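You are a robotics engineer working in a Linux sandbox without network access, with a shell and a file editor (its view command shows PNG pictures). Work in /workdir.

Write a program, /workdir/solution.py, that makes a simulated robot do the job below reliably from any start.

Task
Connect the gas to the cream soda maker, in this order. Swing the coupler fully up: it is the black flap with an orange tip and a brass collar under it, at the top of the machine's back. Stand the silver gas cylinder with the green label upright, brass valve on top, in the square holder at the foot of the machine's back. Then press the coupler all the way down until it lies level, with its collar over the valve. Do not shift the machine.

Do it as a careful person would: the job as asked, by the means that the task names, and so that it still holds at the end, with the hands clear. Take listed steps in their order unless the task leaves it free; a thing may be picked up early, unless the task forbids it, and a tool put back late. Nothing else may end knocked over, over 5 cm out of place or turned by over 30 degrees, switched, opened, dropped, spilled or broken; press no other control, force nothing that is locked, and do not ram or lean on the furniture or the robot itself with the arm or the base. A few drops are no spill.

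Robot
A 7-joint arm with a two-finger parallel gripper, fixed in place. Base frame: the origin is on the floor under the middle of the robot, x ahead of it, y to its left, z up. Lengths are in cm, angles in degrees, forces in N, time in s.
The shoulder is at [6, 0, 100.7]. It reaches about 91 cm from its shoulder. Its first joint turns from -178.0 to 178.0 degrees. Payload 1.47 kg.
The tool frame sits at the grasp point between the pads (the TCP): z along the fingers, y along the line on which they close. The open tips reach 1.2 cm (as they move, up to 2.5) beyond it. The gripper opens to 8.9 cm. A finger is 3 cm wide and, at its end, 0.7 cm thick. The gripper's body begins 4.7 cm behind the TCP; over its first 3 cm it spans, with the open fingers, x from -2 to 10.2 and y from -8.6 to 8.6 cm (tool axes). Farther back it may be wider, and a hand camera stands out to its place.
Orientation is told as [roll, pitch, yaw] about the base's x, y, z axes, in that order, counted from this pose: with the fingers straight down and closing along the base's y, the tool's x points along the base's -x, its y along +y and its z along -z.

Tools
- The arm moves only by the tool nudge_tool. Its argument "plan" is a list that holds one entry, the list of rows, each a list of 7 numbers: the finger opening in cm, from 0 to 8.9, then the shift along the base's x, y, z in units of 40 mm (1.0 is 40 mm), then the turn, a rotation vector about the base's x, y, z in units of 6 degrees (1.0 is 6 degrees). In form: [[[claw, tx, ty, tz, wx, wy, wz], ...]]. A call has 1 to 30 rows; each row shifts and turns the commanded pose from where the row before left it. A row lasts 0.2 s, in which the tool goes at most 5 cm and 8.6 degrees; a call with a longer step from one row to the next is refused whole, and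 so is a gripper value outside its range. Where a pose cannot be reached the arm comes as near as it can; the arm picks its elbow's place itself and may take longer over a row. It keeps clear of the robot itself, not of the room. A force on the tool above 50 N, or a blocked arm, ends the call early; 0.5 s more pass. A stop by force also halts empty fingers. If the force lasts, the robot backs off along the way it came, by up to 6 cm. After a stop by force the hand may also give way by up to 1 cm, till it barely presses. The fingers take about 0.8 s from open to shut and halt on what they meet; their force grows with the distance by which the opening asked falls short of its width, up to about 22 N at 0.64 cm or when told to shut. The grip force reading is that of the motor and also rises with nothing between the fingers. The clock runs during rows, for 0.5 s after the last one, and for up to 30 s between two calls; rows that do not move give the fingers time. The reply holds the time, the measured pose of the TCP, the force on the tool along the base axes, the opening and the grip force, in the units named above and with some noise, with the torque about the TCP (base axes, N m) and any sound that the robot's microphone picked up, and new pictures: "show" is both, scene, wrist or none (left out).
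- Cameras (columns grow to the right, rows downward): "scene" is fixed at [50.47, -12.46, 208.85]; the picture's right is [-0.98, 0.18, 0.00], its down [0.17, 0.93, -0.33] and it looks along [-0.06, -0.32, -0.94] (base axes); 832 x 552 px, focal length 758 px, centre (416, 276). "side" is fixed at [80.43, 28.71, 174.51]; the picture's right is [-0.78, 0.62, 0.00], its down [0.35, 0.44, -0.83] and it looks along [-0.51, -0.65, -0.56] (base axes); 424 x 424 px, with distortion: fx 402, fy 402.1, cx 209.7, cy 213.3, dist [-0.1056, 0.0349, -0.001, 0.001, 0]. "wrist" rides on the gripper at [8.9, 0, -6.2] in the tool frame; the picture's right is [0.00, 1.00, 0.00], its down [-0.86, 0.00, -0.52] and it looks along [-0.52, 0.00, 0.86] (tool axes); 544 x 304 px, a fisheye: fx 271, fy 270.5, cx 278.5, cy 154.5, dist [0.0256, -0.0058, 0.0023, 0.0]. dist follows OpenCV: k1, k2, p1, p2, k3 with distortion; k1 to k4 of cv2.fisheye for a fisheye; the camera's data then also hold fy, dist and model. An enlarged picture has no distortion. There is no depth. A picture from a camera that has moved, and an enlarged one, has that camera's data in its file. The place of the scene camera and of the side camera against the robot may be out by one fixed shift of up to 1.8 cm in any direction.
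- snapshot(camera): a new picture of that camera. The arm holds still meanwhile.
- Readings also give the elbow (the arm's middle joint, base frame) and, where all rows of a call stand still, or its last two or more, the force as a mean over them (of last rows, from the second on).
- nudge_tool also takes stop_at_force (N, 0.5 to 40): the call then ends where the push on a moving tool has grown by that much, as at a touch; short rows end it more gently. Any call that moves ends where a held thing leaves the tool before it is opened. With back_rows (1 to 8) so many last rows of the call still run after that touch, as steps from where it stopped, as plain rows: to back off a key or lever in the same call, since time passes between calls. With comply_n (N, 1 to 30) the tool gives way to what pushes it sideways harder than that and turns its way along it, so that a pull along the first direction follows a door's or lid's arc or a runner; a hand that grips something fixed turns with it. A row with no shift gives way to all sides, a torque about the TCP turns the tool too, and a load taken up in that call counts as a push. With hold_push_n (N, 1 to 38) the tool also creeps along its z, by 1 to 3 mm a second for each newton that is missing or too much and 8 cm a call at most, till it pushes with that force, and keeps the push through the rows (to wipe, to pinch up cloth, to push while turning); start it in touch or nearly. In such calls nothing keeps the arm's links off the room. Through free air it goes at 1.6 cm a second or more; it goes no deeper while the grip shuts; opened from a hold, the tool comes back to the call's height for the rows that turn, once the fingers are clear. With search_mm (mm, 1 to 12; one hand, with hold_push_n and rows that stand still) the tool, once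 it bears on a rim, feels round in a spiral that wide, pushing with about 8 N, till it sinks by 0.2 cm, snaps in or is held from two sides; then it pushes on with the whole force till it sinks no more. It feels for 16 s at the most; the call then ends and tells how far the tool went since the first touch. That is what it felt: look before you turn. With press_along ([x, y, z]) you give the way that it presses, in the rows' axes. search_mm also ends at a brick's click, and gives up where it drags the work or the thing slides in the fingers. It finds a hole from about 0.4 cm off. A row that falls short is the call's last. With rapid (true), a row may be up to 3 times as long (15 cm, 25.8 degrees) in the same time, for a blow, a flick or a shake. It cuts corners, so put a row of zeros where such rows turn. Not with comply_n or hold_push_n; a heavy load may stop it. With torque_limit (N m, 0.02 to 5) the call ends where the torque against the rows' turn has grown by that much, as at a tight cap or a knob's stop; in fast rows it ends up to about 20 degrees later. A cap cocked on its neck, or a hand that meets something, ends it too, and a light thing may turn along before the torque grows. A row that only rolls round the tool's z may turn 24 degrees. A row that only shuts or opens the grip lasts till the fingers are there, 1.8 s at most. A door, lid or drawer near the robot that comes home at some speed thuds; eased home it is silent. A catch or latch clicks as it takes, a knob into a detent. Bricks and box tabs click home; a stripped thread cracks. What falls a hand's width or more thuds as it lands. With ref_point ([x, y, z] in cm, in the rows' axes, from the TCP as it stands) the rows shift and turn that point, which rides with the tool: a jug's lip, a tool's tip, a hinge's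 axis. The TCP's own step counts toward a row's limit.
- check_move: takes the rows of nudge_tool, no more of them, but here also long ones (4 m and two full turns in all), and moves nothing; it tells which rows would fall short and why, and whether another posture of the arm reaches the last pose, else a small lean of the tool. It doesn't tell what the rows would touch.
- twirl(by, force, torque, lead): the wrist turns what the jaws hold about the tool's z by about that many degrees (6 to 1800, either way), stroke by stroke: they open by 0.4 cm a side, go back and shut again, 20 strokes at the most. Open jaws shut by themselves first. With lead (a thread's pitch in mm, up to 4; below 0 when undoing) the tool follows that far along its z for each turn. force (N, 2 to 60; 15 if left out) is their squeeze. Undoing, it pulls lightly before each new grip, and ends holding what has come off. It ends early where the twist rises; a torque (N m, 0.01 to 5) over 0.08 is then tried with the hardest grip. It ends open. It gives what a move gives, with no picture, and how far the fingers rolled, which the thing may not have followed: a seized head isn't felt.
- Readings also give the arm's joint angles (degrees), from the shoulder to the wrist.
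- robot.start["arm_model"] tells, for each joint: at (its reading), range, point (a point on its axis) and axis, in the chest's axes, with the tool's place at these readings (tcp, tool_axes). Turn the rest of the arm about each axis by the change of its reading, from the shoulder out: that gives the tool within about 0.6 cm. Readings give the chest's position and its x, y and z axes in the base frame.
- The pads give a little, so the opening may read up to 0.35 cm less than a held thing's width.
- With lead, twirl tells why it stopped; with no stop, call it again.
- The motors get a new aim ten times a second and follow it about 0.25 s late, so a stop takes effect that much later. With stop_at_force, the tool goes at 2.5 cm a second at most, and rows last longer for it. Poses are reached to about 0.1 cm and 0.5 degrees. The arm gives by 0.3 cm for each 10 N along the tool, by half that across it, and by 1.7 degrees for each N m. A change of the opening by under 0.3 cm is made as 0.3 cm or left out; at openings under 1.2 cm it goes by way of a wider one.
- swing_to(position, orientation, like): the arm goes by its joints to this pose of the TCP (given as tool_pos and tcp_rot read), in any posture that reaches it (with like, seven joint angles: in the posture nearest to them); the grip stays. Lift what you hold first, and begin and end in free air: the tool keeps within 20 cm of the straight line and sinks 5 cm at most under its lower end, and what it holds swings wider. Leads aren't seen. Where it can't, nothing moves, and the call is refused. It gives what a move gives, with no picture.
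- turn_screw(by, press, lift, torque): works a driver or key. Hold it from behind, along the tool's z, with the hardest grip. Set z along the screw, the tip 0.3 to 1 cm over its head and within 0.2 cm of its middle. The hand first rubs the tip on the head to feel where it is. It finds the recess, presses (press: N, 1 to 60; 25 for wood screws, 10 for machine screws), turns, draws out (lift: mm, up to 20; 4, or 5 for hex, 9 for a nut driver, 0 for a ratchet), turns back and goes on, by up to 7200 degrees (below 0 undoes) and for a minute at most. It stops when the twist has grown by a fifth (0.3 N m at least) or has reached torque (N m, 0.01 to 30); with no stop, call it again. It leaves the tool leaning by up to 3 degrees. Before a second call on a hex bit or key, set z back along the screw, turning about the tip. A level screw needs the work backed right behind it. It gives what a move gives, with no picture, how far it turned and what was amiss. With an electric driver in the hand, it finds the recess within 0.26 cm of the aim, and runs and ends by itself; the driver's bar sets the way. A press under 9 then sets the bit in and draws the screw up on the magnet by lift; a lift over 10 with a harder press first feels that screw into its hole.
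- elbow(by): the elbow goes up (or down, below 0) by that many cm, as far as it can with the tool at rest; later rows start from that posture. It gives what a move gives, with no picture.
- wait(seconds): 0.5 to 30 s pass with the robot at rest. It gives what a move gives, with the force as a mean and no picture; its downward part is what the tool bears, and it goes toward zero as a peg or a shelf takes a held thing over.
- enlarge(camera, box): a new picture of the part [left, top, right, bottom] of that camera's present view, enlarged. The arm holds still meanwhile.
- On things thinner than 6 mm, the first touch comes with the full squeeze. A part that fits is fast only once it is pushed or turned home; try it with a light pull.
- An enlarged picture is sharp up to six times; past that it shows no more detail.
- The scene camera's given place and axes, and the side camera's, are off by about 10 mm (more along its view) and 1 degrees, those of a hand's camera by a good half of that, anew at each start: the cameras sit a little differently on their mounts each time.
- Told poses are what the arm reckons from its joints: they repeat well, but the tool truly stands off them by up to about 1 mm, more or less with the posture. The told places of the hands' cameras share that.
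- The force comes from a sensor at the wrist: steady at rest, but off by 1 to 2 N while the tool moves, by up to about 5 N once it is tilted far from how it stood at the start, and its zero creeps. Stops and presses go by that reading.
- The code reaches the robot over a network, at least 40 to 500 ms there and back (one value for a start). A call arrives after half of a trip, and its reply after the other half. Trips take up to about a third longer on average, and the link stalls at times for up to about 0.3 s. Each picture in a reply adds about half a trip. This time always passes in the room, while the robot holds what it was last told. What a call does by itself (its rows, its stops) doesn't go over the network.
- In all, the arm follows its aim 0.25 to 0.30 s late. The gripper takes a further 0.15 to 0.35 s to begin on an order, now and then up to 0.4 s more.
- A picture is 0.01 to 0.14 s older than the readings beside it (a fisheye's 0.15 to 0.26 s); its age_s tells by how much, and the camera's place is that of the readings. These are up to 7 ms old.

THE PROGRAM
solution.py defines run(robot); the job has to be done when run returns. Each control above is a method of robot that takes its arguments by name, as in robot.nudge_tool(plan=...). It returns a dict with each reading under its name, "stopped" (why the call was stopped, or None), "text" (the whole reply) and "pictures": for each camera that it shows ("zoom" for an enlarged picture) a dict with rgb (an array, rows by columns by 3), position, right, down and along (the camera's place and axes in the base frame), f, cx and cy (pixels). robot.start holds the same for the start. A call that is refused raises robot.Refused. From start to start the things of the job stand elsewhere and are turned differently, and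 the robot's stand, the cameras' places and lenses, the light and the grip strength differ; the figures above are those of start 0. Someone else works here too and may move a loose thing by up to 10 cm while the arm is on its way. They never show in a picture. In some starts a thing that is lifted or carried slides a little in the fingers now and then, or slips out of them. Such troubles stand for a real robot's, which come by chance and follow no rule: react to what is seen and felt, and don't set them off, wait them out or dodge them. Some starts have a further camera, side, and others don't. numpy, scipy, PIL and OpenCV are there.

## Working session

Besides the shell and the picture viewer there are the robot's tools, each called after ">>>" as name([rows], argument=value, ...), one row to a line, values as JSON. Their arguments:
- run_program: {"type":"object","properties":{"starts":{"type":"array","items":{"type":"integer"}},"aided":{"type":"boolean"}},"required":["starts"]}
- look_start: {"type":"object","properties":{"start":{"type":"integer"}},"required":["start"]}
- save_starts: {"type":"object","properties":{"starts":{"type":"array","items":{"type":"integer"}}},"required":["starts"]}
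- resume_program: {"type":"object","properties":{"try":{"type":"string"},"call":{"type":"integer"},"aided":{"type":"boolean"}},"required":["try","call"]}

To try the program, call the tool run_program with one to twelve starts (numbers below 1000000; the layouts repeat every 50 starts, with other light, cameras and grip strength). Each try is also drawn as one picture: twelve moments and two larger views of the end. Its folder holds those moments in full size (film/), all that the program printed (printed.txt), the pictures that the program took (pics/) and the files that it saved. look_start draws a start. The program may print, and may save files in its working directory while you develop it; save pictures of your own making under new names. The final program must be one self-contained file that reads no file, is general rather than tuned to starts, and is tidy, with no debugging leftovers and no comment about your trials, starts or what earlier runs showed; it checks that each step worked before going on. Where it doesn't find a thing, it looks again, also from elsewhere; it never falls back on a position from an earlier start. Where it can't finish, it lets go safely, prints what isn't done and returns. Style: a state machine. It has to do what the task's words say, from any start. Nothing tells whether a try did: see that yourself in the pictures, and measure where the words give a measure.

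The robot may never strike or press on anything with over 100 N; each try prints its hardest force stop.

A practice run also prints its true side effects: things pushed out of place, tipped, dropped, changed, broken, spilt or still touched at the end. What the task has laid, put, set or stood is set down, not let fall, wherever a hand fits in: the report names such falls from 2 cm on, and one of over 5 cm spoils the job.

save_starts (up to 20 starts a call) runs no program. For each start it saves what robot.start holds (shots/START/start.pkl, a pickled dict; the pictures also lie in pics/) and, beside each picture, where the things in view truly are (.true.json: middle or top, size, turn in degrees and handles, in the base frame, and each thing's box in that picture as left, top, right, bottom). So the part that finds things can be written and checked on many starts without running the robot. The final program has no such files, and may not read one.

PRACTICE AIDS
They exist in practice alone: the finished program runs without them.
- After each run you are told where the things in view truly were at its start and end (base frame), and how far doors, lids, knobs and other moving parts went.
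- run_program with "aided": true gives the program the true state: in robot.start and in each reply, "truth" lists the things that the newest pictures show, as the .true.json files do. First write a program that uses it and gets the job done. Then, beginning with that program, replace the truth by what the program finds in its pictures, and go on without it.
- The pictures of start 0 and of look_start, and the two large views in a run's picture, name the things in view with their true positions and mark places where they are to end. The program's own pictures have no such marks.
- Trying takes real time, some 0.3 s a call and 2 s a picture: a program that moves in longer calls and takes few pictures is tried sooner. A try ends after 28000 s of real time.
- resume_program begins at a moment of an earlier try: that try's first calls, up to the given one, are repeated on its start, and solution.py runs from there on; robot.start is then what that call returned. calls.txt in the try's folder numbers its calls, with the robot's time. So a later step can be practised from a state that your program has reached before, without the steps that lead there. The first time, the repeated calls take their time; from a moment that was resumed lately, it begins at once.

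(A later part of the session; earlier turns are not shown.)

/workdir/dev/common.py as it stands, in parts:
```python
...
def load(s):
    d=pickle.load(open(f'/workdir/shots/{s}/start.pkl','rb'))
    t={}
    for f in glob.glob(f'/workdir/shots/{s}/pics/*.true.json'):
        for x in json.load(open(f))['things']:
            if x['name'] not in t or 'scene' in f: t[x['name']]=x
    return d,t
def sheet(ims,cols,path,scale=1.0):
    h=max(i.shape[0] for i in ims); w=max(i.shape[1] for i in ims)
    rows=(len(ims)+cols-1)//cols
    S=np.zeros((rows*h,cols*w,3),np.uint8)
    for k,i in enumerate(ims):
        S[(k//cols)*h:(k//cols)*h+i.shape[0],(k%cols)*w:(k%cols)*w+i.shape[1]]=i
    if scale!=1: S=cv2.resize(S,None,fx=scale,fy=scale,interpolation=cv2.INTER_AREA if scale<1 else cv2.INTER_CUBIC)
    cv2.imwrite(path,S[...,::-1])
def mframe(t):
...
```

```bash
cd /workdir/dev; cat > v1.py <<'E'
from common import *
ims=[]
for s in (0,1,5,16):
    d,t=load(s); ims.append(d['pictures']['scene']['rgb'])
    print(s,list(d['pictures']),d['pictures']['scene']['rgb'].shape,d['pictures']['scene']['position'],d['pictures']['scene']['f'],d['pictures']['scene'].get('dist'))
sheet(ims,2,'a.png')
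for s in range(30):
    d,t=load(s); p=d['pictures']['scene']; o,M,yaw=mframe(t)
    print(s,list(d['pictures']),p['rgb'].shape,np.round(p['position']),round(p['f']),p.get('dist'),o.round(1),yaw,np.round(t['spare gas cylinder'].get('middle',t['spare gas cylinder'].get('top')),1) if 'spare gas cylinder' in t else None)
print(d['pictures']['wrist'].keys())
print(t.keys())
E
python v1.py; ls ../runs | tail -20
```

```text
0 ['scene', 'wrist', 'side'] (552, 832, 3) [ 50.47 -12.46 208.85] 758.3 None
1 ['scene', 'wrist', 'side'] (552, 832, 3) [ 40.73 -19.2  206.26] 758.3 None
5 ['scene', 'wrist', 'side'] (552, 832, 3) [ 21.62   3.81 205.82] 705.8 None
16 ['scene', 'wrist', 'side'] (552, 832, 3) [ 11.03  47.7  216.79] 758.3 None
002_start1
004_start5
005_start5
006_start5
007_start5
008_start16
009_start1
009_start16
009_start19
009_start22
010_start22Traceback (most recent call last):
  File "/workdir/dev/v1.py", line 9, in <module>
    print(s,list(d['pictures']),p['rgb'].shape,np.round(p['position']),round(p['f']),p.get('dist'),o.round(1),yaw,np.round(t['spare gas cylinder'].get('middle',t['spare gas cylinder'].get('top')),1) if 'spare gas cylinder' in t else None)
                                                                                                                  ~~~~~~~~^^^^^^^^^^^^^^^^^^^^^^^^^^^^^^^^^^^^^^^^^^^^^^^^^^^^^^^^^^^^^^^^^^^^^^^^^^^^
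    return _wrapfunc(a, 'round', decimals=decimals, out=out)
    return _wrapit(obj, method, *args, **kwds)
    result = getattr(arr, method)(*args, **kwds)
TypeError: unsupported operand type(s) for *: 'NoneType' and 'float'
```

View /workdir/dev/a.png

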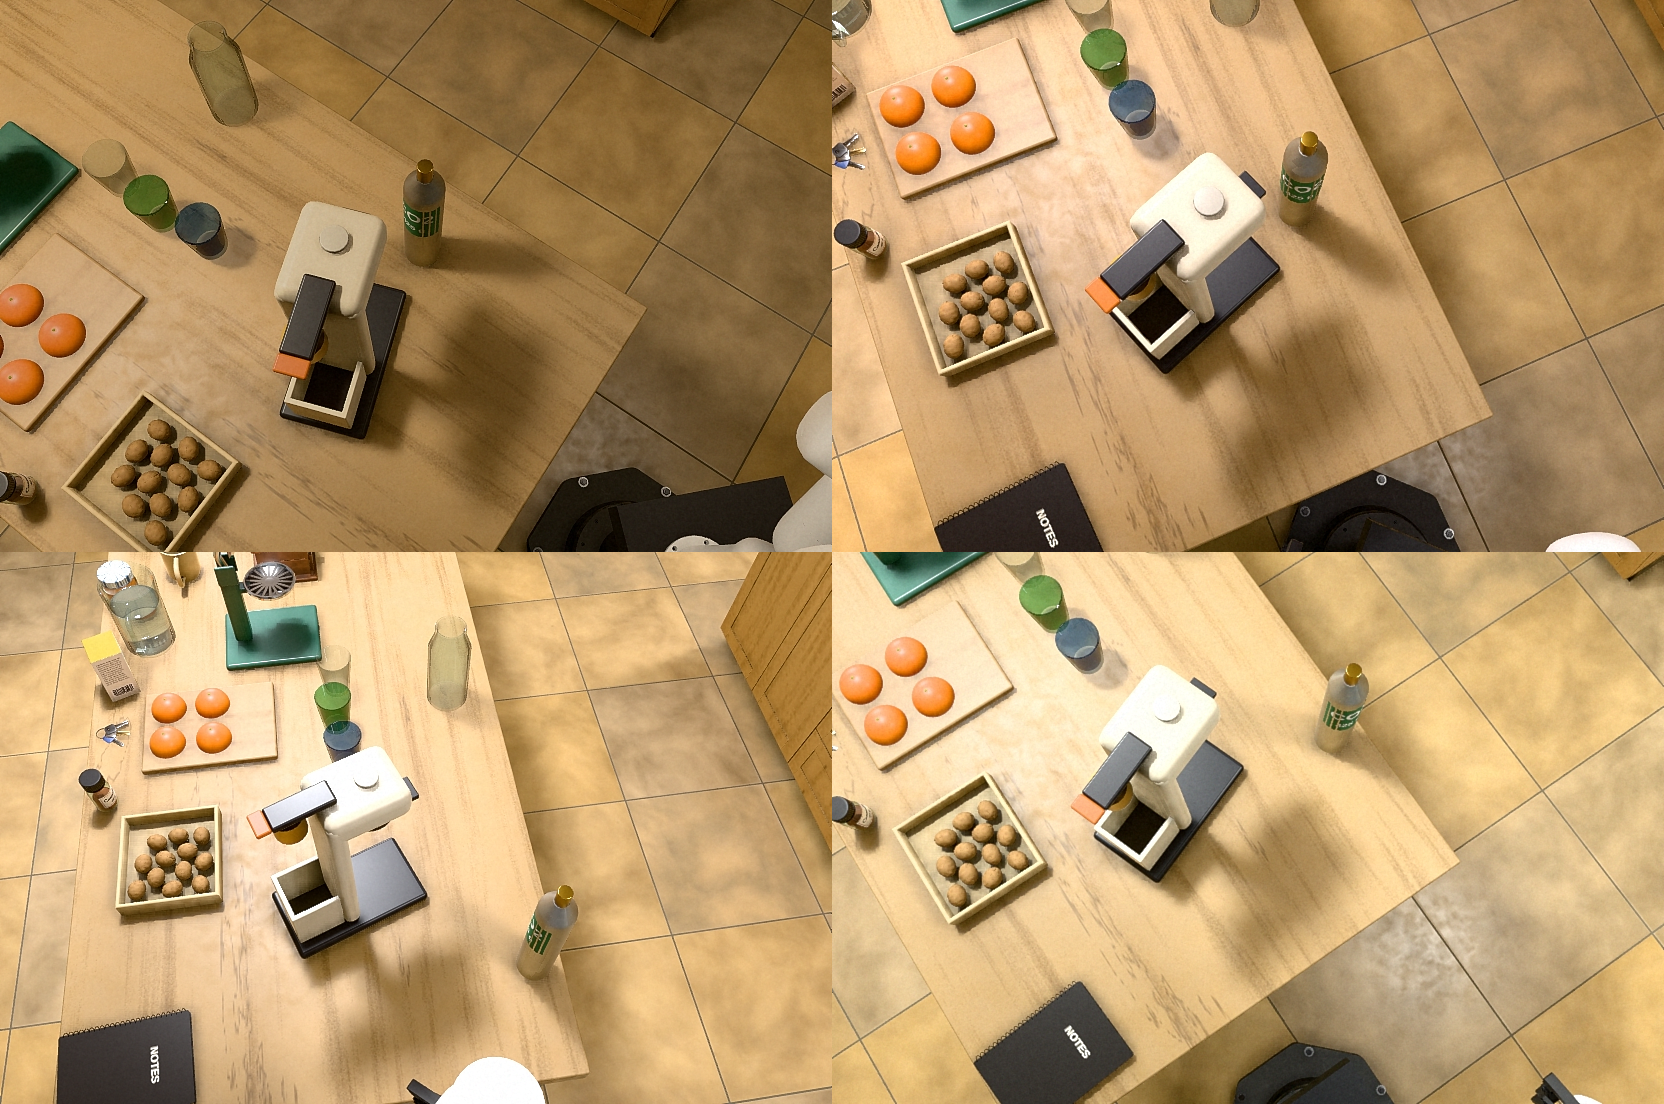

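>>> save_starts(starts=[50,51,52,53,54,55,56,57,58,59,60,61,62,63,64,65,66,67,68,69])

```text
shots/50: start.pkl, pics/000_scene.true.json, pics/000_wrist.true.json, pics/000_side.true.json
shots/51: start.pkl, pics/000_scene.true.json, pics/000_wrist.true.json, pics/000_side.true.json
shots/52: start.pkl, pics/000_scene.true.json, pics/000_wrist.true.json, pics/000_side.true.json
shots/53: start.pkl, pics/000_scene.true.json, pics/000_wrist.true.json, pics/000_side.true.json
shots/54: start.pkl, pics/000_scene.true.json, pics/000_wrist.true.json, pics/000_side.true.json
shots/55: start.pkl, pics/000_scene.true.json, pics/000_wrist.true.json, pics/000_side.true.json
shots/56: start.pkl, pics/000_scene.true.json, pics/000_wrist.true.json, pics/000_side.true.json
shots/57: start.pkl, pics/000_scene.true.json, pics/000_wrist.true.json, pics/000_side.true.json
shots/58: start.pkl, pics/000_scene.true.json, pics/000_wrist.true.json, pics/000_side.true.json
shots/59: start.pkl, pics/000_scene.true.json, pics/000_wrist.true.json, pics/000_side.true.json
shots/60: start.pkl, pics/000_scene.true.json, pics/000_wrist.true.json, pics/000_side.true.json
shots/61: start.pkl, pics/000_scene.true.json, pics/000_wrist.true.json, pics/000_side.true.json
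shots/62: start.pkl, pics/000_scene.true.json, pics/000_wrist.true.json, pics/000_side.true.json
shots/63: start.pkl, pics/000_scene.true.json, pics/000_wrist.true.json, pics/000_side.true.json
shots/64: start.pkl, pics/000_scene.true.json, pics/000_wrist.true.json, pics/000_side.true.json
shots/65: start.pkl, pics/000_scene.true.json, pics/000_wrist.true.json, pics/000_side.true.json
shots/66: start.pkl, pics/000_scene.true.json, pics/000_wrist.true.json, pics/000_side.true.json
shots/67: start.pkl, pics/000_scene.true.json, pics/000_wrist.true.json, pics/000_side.true.json
shots/68: start.pkl, pics/000_scene.true.json, pics/000_wrist.true.json, pics/000_side.true.json
shots/69: start.pkl, pics/000_scene.true.json, pics/000_wrist.true.json, pics/000_side.true.json
```

>>> save_starts(starts=[70,71,72,73,74,75,76,77,78,79,100,101,102,103,104,105,106,107,108,109])

```text
shots/70: start.pkl, pics/000_scene.true.json, pics/000_wrist.true.json, pics/000_side.true.json
shots/71: start.pkl, pics/000_scene.true.json, pics/000_wrist.true.json, pics/000_side.true.json
shots/72: start.pkl, pics/000_scene.true.json, pics/000_wrist.true.json, pics/000_side.true.json
shots/73: start.pkl, pics/000_scene.true.json, pics/000_wrist.true.json, pics/000_side.true.json
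shots/74: start.pkl, pics/000_scene.true.json, pics/000_wrist.true.json, pics/000_side.true.json
shots/75: start.pkl, pics/000_scene.true.json, pics/000_wrist.true.json, pics/000_side.true.json
shots/76: start.pkl, pics/000_scene.true.json, pics/000_wrist.true.json, pics/000_side.true.json
shots/77: start.pkl, pics/000_scene.true.json, pics/000_wrist.true.json, pics/000_side.true.json
shots/78: start.pkl, pics/000_scene.true.json, pics/000_wrist.true.json, pics/000_side.true.json
shots/79: start.pkl, pics/000_scene.true.json, pics/000_wrist.true.json, pics/000_side.true.json
shots/100: start.pkl, pics/000_scene.true.json, pics/000_wrist.true.json, pics/000_side.true.json
shots/101: start.pkl, pics/000_scene.true.json, pics/000_wrist.true.json, pics/000_side.true.json
shots/102: start.pkl, pics/000_scene.true.json, pics/000_wrist.true.json, pics/000_side.true.json
shots/103: start.pkl, pics/000_scene.true.json, pics/000_wrist.true.json, pics/000_side.true.json
shots/104: start.pkl, pics/000_scene.true.json, pics/000_wrist.true.json, pics/000_side.true.json
shots/105: start.pkl, pics/000_scene.true.json, pics/000_wrist.true.json, pics/000_side.true.json
shots/106: start.pkl, pics/000_scene.true.json, pics/000_wrist.true.json, pics/000_side.true.json
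shots/107: start.pkl, pics/000_scene.true.json, pics/000_wrist.true.json, pics/000_side.true.json
shots/108: start.pkl, pics/000_scene.true.json, pics/000_wrist.true.json, pics/000_side.true.json
shots/109: start.pkl, pics/000_scene.true.json, pics/000_wrist.true.json, pics/000_side.true.json
```

```bash
cd /workdir/dev; cat > v1.py <<'E'
from common import *
d,t=load(0)
for k,v in t.items(): print(k,v)
print({k:(v if k!='rgb' else v.shape) for k,v in d['pictures']['side'].items()})
print(d['arm_model']['range'])
for s in sorted(int(x) for x in os.listdir('../shots')):
    d,t=load(s); p=d['pictures']['scene']; o,M,yaw=mframe(t)
    print(s,[ (k,v['rgb'].shape[:2],round(v['f']),v.get('model')) for k,v in d['pictures'].items()],np.round((p['position']-o)@M),o.round(1),yaw)
E
python v1.py
```

```text
gas cylinder coupler {'name': 'gas cylinder coupler', 'centre': [60.1, -37.5, 124.2], 'handles': [[59.8, -38.1, 125.4]], 'moves': 'turns', 'axis': [0.91, -0.42, 0.0], 'pivot': [57.7, -42.6, 125.7], 'now': -3.0, 'shut_open': [-3.0, 110.0], 'box': [272, 274, 336, 380]}
spare gas cylinder {'name': 'spare gas cylinder', 'centre': [42.1, -58.7, 105.0], 'size': [6.0, 6.0, 30.0], 'yaw': 133.0, 'tilt': 0, 'foot_top_z': [90.0, 120.0], 'box': [403, 159, 446, 267]}
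gas cylinder bay {'name': 'gas cylinder bay', 'top': [60.4, -36.8, 92.0], 'size': [7.2, 7.2], 'yaw': -25.0}
{'position': array([ 80.43,  28.71, 174.51]), 'right': array([-0.7848,  0.6198,  0.    ]), 'down': array([ 0.3495,  0.4425, -0.8259]), 'along': array([-0.5119, -0.6481, -0.5639]), 'f': 402.0, 'cx': 209.7, 'cy': 213.3, 'fy': 402.1, 'dist': array([-0.1056,  0.0349, -0.001 ,  0.001 ,  0.    ]), 'model': 'radial', 'age_s': 0.069, 'rgb': (424, 424, 3)}
[[-175.0, 175.0], [-116.0, 118.0], [-175.0, 175.0], [-3.0, 181.0], [-175.0, 175.0], [-95.0, 178.0], [-175.0, 175.0]]
0 [('scene', (552, 832), 758, None), ('wrist', (304, 544), 271, 'fisheye'), ('side', (424, 424), 402, 'radial')] [-19.  18. 119.] [ 60.4 -36.8  90. ] -25.0
1 [('scene', (552, 832), 758, None), ('wrist', (304, 544), 271, 'fisheye'), ('side', (424, 424), 366, 'radial')] [-22.   1. 116.] [ 60.4 -29.8  90. ] -25.0
2 [('scene', (552, 832), 758, None), ('wrist', (304, 544), 271, 'fisheye'), ('side', (424, 424), 409, 'radial')] [-26.   9. 117.] [ 49.8 -40.4  90. ] -25.0
3 [('scene', (552, 832), 659, None), ('wrist', (304, 544), 271, 'fisheye'), ('side', (424, 424), 440, 'radial')] [-26.  -6. 117.] [63.8  1.7 90. ] 20.0
4 [('scene', (552, 832), 758, None), ('wrist', (304, 544), 271, 'fisheye'), ('side', (424, 424), 507, 'radial')] [-17.   6. 119.] [43.9 46.3 90. ] 65.0
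5 [('scene', (552, 832), 706, None), ('wrist', (304, 544), 271, 'fisheye'), ('side', (424, 424), 449, 'radial')] [-51.   9. 116.] [51.  46.3 90. ] 65.0
6 [('scene', (552, 832), 758, None), ('wrist', (304, 544), 271, 'fisheye'), ('side', (424, 424), 375, 'radial')] [-20.  -6. 122.] [68.8  1.7 90. ] 20.0
7 [('scene', (552, 832), 758, None), ('wrist', (304, 544), 271, 'fisheye'), ('side', (424, 424), 456, 'radial')] [-33.  12. 117.] [ 46.3 -51.   90. ] -25.0
8 [('scene', (552, 832), 571, None), ('wrist', (304, 544), 271, 'fisheye'), ('side', (424, 424), 378, 'radial')] [-33.  -6. 116.] [63.8 -8.3 90. ] 20.0
9 [('scene', (552, 832), 579, None), ('wrist', (304, 544), 271, 'fisheye'), ('side', (424, 424), 405, 'radial')] [-33. -13. 119.] [ 53.3 -43.9  90. ] -25.0
10 [('scene', (552, 832), 758, None), ('wrist', (304, 544), 271, 'fisheye'), ('side', (424, 424), 414, 'radial')] [-26.   8. 119.] [ 60.4 -29.8  90. ] -25.0
11 [('scene', (552, 832), 605, None), ('wrist', (304, 544), 271, 'fisheye'), ('side', (424, 424), 445, 'radial')] [-38.   3. 118.] [51.  39.2 90. ] 65.0
12 [('scene', (552, 832), 758, None), ('wrist', (304, 544), 271, 'fisheye'), ('side', (424, 424), 507, 'radial')] [-16.  22. 115.] [68.8 -3.3 90. ] 20.0
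13 [('scene', (552, 832), 758, None), ('wrist', (304, 544), 271, 'fisheye'), ('side', (424, 424), 408, 'radial')] [-33.  15. 119.] [-1.7 58.8 90. ] 110.0
14 [('scene', (552, 832), 758, None), ('wrist', (304, 544), 271, 'fisheye'), ('side', (424, 424), 409, 'radial')] [-21.  21. 117.] [68.8 16.7 90. ] 20.0
15 [('scene', (552, 832), 758, None), ('wrist', (304, 544), 271, 'fisheye'), ('side', (424, 424), 507, 'radial')] [-31.  21. 122.] [13.3 68.8 90. ] 110.0
16 [('scene', (552, 832), 758, None), ('wrist', (304, 544), 271, 'fisheye'), ('side', (424, 424), 507, 'radial')] [-25.   6. 127.] [ 8.3 73.8 90. ] 110.0
17 [('scene', (552, 832), 758, None), ('wrist', (304, 544), 271, 'fisheye'), ('side', (424, 424), 413, 'radial')] [-22.   8. 124.] [13.3 68.8 90. ] 110.0
18 [('scene', (552, 832), 706, None), ('wrist', (304, 544), 271, 'fisheye'), ('side', (424, 424), 481, 'radial')] [-44.   6. 114.] [ 46.3 -51.   90. ] -25.0
19 [('scene', (552, 832), 758, None), ('wrist', (304, 544), 271, 'fisheye'), ('side', (424, 424), 394, 'radial')] [-22.   8. 117.] [ 32.1 -58.1  90. ] -25.0
20 [('scene', (552, 832), 710, None), ('wrist', (304, 544), 271, 'fisheye'), ('side', (424, 424), 431, 'radial')] [-22.  -7. 124.] [18.3 63.8 90. ] 110.0
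21 [('scene', (552, 832), 758, None), ('wrist', (304, 544), 271, 'fisheye'), ('side', (424, 424), 373, 'radial')] [-44.  -5. 120.] [36.8 53.3 90. ] 65.0
22 [('scene', (552, 832), 758, None), ('wrist', (304, 544), 271, 'fisheye'), ('side', (424, 424), 507, 'radial')] [-14.  13. 118.] [40.4 42.7 90. ] 65.0
23 [('scene', (552, 832), 679, None), ('wrist', (304, 544), 271, 'fisheye'), ('side', (424, 424), 460, 'radial')] [-30. -14. 118.] [63.8  1.7 90. ] 20.0
24 [('scene', (552, 832), 758, None), ('wrist', (304, 544), 271, 'fisheye'), ('side', (424, 424), 507, 'radial')] [-26.   5. 118.] [ 46.3 -43.9  90. ] -25.0
25 [('scene', (552, 832), 706, None), ('wrist', (304, 544), 271, 'fisheye'), ('side', (424, 424), 472, 'radial')] [-37. -20. 116.] [36.8 53.3 90. ] 65.0
26 [('scene', (552, 832), 758, None), ('wrist', (304, 544), 271, 'fisheye'), ('side', (424, 424), 367, 'radial')] [-22.  29. 114.] [ 53.3 -36.8  90. ] -25.0
27 [('scene', (552, 832), 511, None), ('wrist', (304, 544), 271, 'fisheye'), ('side', (424, 424), 423, 'radial')] [-53. -17. 118.] [68.7  6.6 90. ] 20
28 [('scene', (552, 832), 758, None), ('wrist', (304, 544), 271, 'fisheye'), ('side', (424, 424), 377, 'radial')] [-29. -19. 114.] [ 46.3 -51.   90. ] -25.0
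29 [('scene', (552, 832), 758, None), ('wrist', (304, 544), 271, 'fisheye'), ('side', (424, 424), 490, 'radial')] [-25.  -6. 117.] [63.8 11.7 90. ] 20.0
50 [('scene', (552, 832), 714, None), ('wrist', (304, 544), 271, 'fisheye'), ('side', (424, 424), 507, 'radial')] [-31. -21. 118.] [ 60.4 -36.8  90. ] -25.0
51 [('scene', (552, 832), 758, None), ('wrist', (304, 544), 271, 'fisheye'), ('side', (424, 424), 441, 'radial')] [-27. -14. 116.] [ 60.4 -29.8  90. ] -25.0
52 [('scene', (552, 832), 758, None), ('wrist', (304, 544), 271, 'fisheye'), ('side', (424, 424), 507, 'radial')] [-38.  10. 116.] [ 49.8 -40.4  90. ] -25.0
53 [('scene', (552, 832), 701, None), ('wrist', (304, 544), 271, 'fisheye'), ('side', (424, 424), 507, 'radial')] [-25.  -7. 117.] [63.8  1.7 90. ] 20.0
54 [('scene', (552, 832), 722, None), ('wrist', (304, 544), 271, 'fisheye'), ('side', (424, 424), 436, 'radial')] [-45. -12. 117.] [43.9 46.3 90. ] 65.0
55 [('scene', (552, 832), 597, None), ('wrist', (304, 544), 271, 'fisheye'), ('side', (424, 424), 507, 'radial')] [-38.  -8. 121.] [51.  46.3 90. ] 65.0
56 [('scene', (552, 832), 758, None), ('wrist', (304, 544), 271, 'fisheye'), ('side', (424, 424), 371, 'radial')] [-21.   1. 122.] [68.8  1.7 90. ] 20.0
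57 [('scene', (552, 832), 758, None), ('wrist', (304, 544), 271, 'fisheye'), ('side', (424, 424), 410, 'radial')] [-27.  11. 117.] [ 46.3 -51.   90. ] -25.0
58 [('scene', (552, 832), 758, None), ('wrist', (304, 544), 271, 'fisheye'), ('side', (424, 424), 507, 'radial')] [-24.   5. 118.] [63.8 -8.3 90. ] 20.0
59 [('scene', (552, 832), 758, None), ('wrist', (304, 544), 271, 'fisheye'), ('side', (424, 424), 360, 'radial')] [-23.   8. 120.] [ 53.3 -43.9  90. ] -25.0
60 [('scene', (552, 832), 758, None), ('wrist', (304, 544), 271, 'fisheye'), ('side', (424, 424), 507, 'radial')] [-16.  10. 118.] [ 60.4 -29.8  90. ] -25.0
61 [('scene', (552, 832), 708, None), ('wrist', (304, 544), 271, 'fisheye'), ('side', (424, 424), 428, 'radial')] [-29.  -9. 120.] [51.  39.2 90. ] 65.0
62 [('scene', (552, 832), 758, None), ('wrist', (304, 544), 271, 'fisheye'), ('side', (424, 424), 373, 'radial')] [-35.  12. 117.] [68.8 -3.3 90. ] 20.0
63 [('scene', (552, 832), 758, None), ('wrist', (304, 544), 271, 'fisheye'), ('side', (424, 424), 507, 'radial')] [-41.  11. 119.] [-1.7 58.8 90. ] 110.0
64 [('scene', (552, 832), 758, None), ('wrist', (304, 544), 271, 'fisheye'), ('side', (424, 424), 418, 'radial')] [-28.   2. 122.] [68.8 16.7 90. ] 20.0
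65 [('scene', (552, 832), 758, None), ('wrist', (304, 544), 271, 'fisheye'), ('side', (424, 424), 507, 'radial')] [-51. -16. 121.] [13.4 68.7 90. ] 110
66 [('scene', (552, 832), 758, None), ('wrist', (304, 544), 271, 'fisheye'), ('side', (424, 424), 369, 'radial')] [-56.  -3. 125.] [ 8.4 73.7 90. ] 110
67 [('scene', (552, 832), 758, None), ('wrist', (304, 544), 271, 'fisheye'), ('side', (424, 424), 507, 'radial')] [-22.  24. 121.] [13.3 68.8 90. ] 110.0
68 [('scene', (552, 832), 758, None), ('wrist', (304, 544), 271, 'fisheye'), ('side', (424, 424), 369, 'radial')] [-27.   3. 117.] [ 46.3 -51.   90. ] -25.0
69 [('scene', (552, 832), 758, None), ('wrist', (304, 544), 271, 'fisheye'), ('side', (424, 424), 386, 'radial')] [-31.  28. 114.] [ 32.1 -58.1  90. ] -25.0
70 [('scene', (552, 832), 690, None), ('wrist', (304, 544), 271, 'fisheye'), ('side', (424, 424), 483, 'radial')] [-35. -23. 122.] [18.3 63.8 90. ] 110.0
71 [('scene', (552, 832), 758, None), ('wrist', (304, 544), 271, 'fisheye'), ('side', (424, 424), 507, 'radial')] [-37.  -1. 121.] [36.8 53.3 90. ] 65.0
72 [('scene', (552, 832), 740, None), ('wrist', (304, 544), 271, 'fisheye'), ('side', (424, 424), 467, 'radial')] [-29.  -7. 120.] [40.4 42.7 90. ] 65.0
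73 [('scene', (552, 832), 758, None), ('wrist', (304, 544), 271, 'fisheye'), ('side', (424, 424), 399, 'radial')] [-22.  12. 116.] [63.8  1.7 90. ] 20.0
74 [('scene', (552, 832), 675, None), ('wrist', (304, 544), 271, 'fisheye'), ('side', (424, 424), 390, 'radial')] [-36.   4. 116.] [ 46.3 -43.9  90. ] -25.0
75 [('scene', (552, 832), 758, None), ('wrist', (304, 544), 271, 'fisheye'), ('side', (424, 424), 507, 'radial')] [-22.   5. 118.] [36.8 53.3 90. ] 65.0
76 [('scene', (552, 832), 758, None), ('wrist', (304, 544), 271, 'fisheye'), ('side', (424, 424), 453, 'radial')] [-25. -16. 119.] [ 53.3 -36.8  90. ] -25.0
77 [('scene', (552, 832), 622, None), ('wrist', (304, 544), 271, 'fisheye'), ('side', (424, 424), 496, 'radial')] [-33. -19. 122.] [68.8  6.7 90. ] 20.0
78 [('scene', (552, 832), 758, None), ('wrist', (304, 544), 271, 'fisheye'), ('side', (424, 424), 507, 'radial')] [-31.  13. 116.] [ 46.3 -51.   90. ] -25.0
79 [('scene', (552, 832), 586, None), ('wrist', (304, 544), 271, 'fisheye'), ('side', (424, 424), 402, 'radial')] [-38.  -3. 115.] [63.8 11.7 90. ] 20.0
100 [('scene', (552, 832), 720, None), ('wrist', (304, 544), 271, 'fisheye'), ('side', (424, 424), 478, 'radial')] [-30. -18. 118.] [ 60.4 -36.8  90. ] -25.0
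101 [('scene', (552, 832), 758, None), ('wrist', (304, 544), 271, 'fisheye'), ('side', (424, 424), 420, 'radial')] [-25. -14. 116.] [ 60.4 -29.8  90. ] -25.0
102 [('scene', (552, 832), 691, None), ('wrist', (304, 544), 271, 'fisheye'), ('side', (424, 424), 393, 'radial')] [-26.  -5. 118.] [ 49.8 -40.4  90. ] -25.0
103 [('scene', (552, 832), 683, None), ('wrist', (304, 544), 271, 'fisheye'), ('side', (424, 424), 413, 'radial')] [-30.  -9. 117.] [63.8  1.7 90. ] 20.0
104 [('scene', (552, 832), 676, None), ('wrist', (304, 544), 271, 'fisheye'), ('side', (424, 424), 417, 'radial')] [-29.   7. 119.] [43.9 46.3 90. ] 65.0
105 [('scene', (552, 832), 758, None), ('wrist', (304, 544), 271, 'fisheye'), ('side', (424, 424), 422, 'radial')] [-19.  22. 116.] [51.  46.3 90. ] 65.0
106 [('scene', (552, 832), 758, None), ('wrist', (304, 544), 271, 'fisheye'), ('side', (424, 424), 432, 'radial')] [-24.  23. 117.] [68.8  1.7 90. ] 20.0
107 [('scene', (552, 832), 522, None), ('wrist', (304, 544), 271, 'fisheye'), ('side', (424, 424), 376, 'radial')] [-32. -14. 116.] [ 46.3 -51.   90. ] -25.0
108 [('scene', (552, 832), 758, None), ('wrist', (304, 544), 271, 'fisheye'), ('side', (424, 424), 507, 'radial')] [-18.  19. 116.] [63.8 -8.3 90. ] 20.0
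109 [('scene', (552, 832), 758, None), ('wrist', (304, 544), 271, 'fisheye'), ('side', (424, 424), 366, 'radial')] [-27.  24. 116.] [ 53.3 -43.9  90. ] -25.0
```

```bash
cd /workdir/dev; cat > v2.py <<'E'
from common import *
ims=[];rows={}
def proj(p,P):
    d=(P-p['position'])@np.array([p['right'],p['down'],p['along']]).T
    return d[...,:2]/d[...,2:]*p['f']+[p['cx'],p['cy']]
S=sorted(int(x) for x in os.listdir('../shots'))
for s in S:
    d,t=load(s); p=d['pictures']['scene']; b=t['spare gas cylinder']['box']
    cx,cy=(b[0]+b[2])//2,(b[1]+b[3])//2
    im=cv2.copyMakeBorder(p['rgb'],100,100,100,100,0)
    ims.append(im[cy+100-70:cy+100+70,cx+100-50:cx+100+50])
sheet(ims,14,'a.png',1.4)
E
python v2.py
```

```text
(no output)
```

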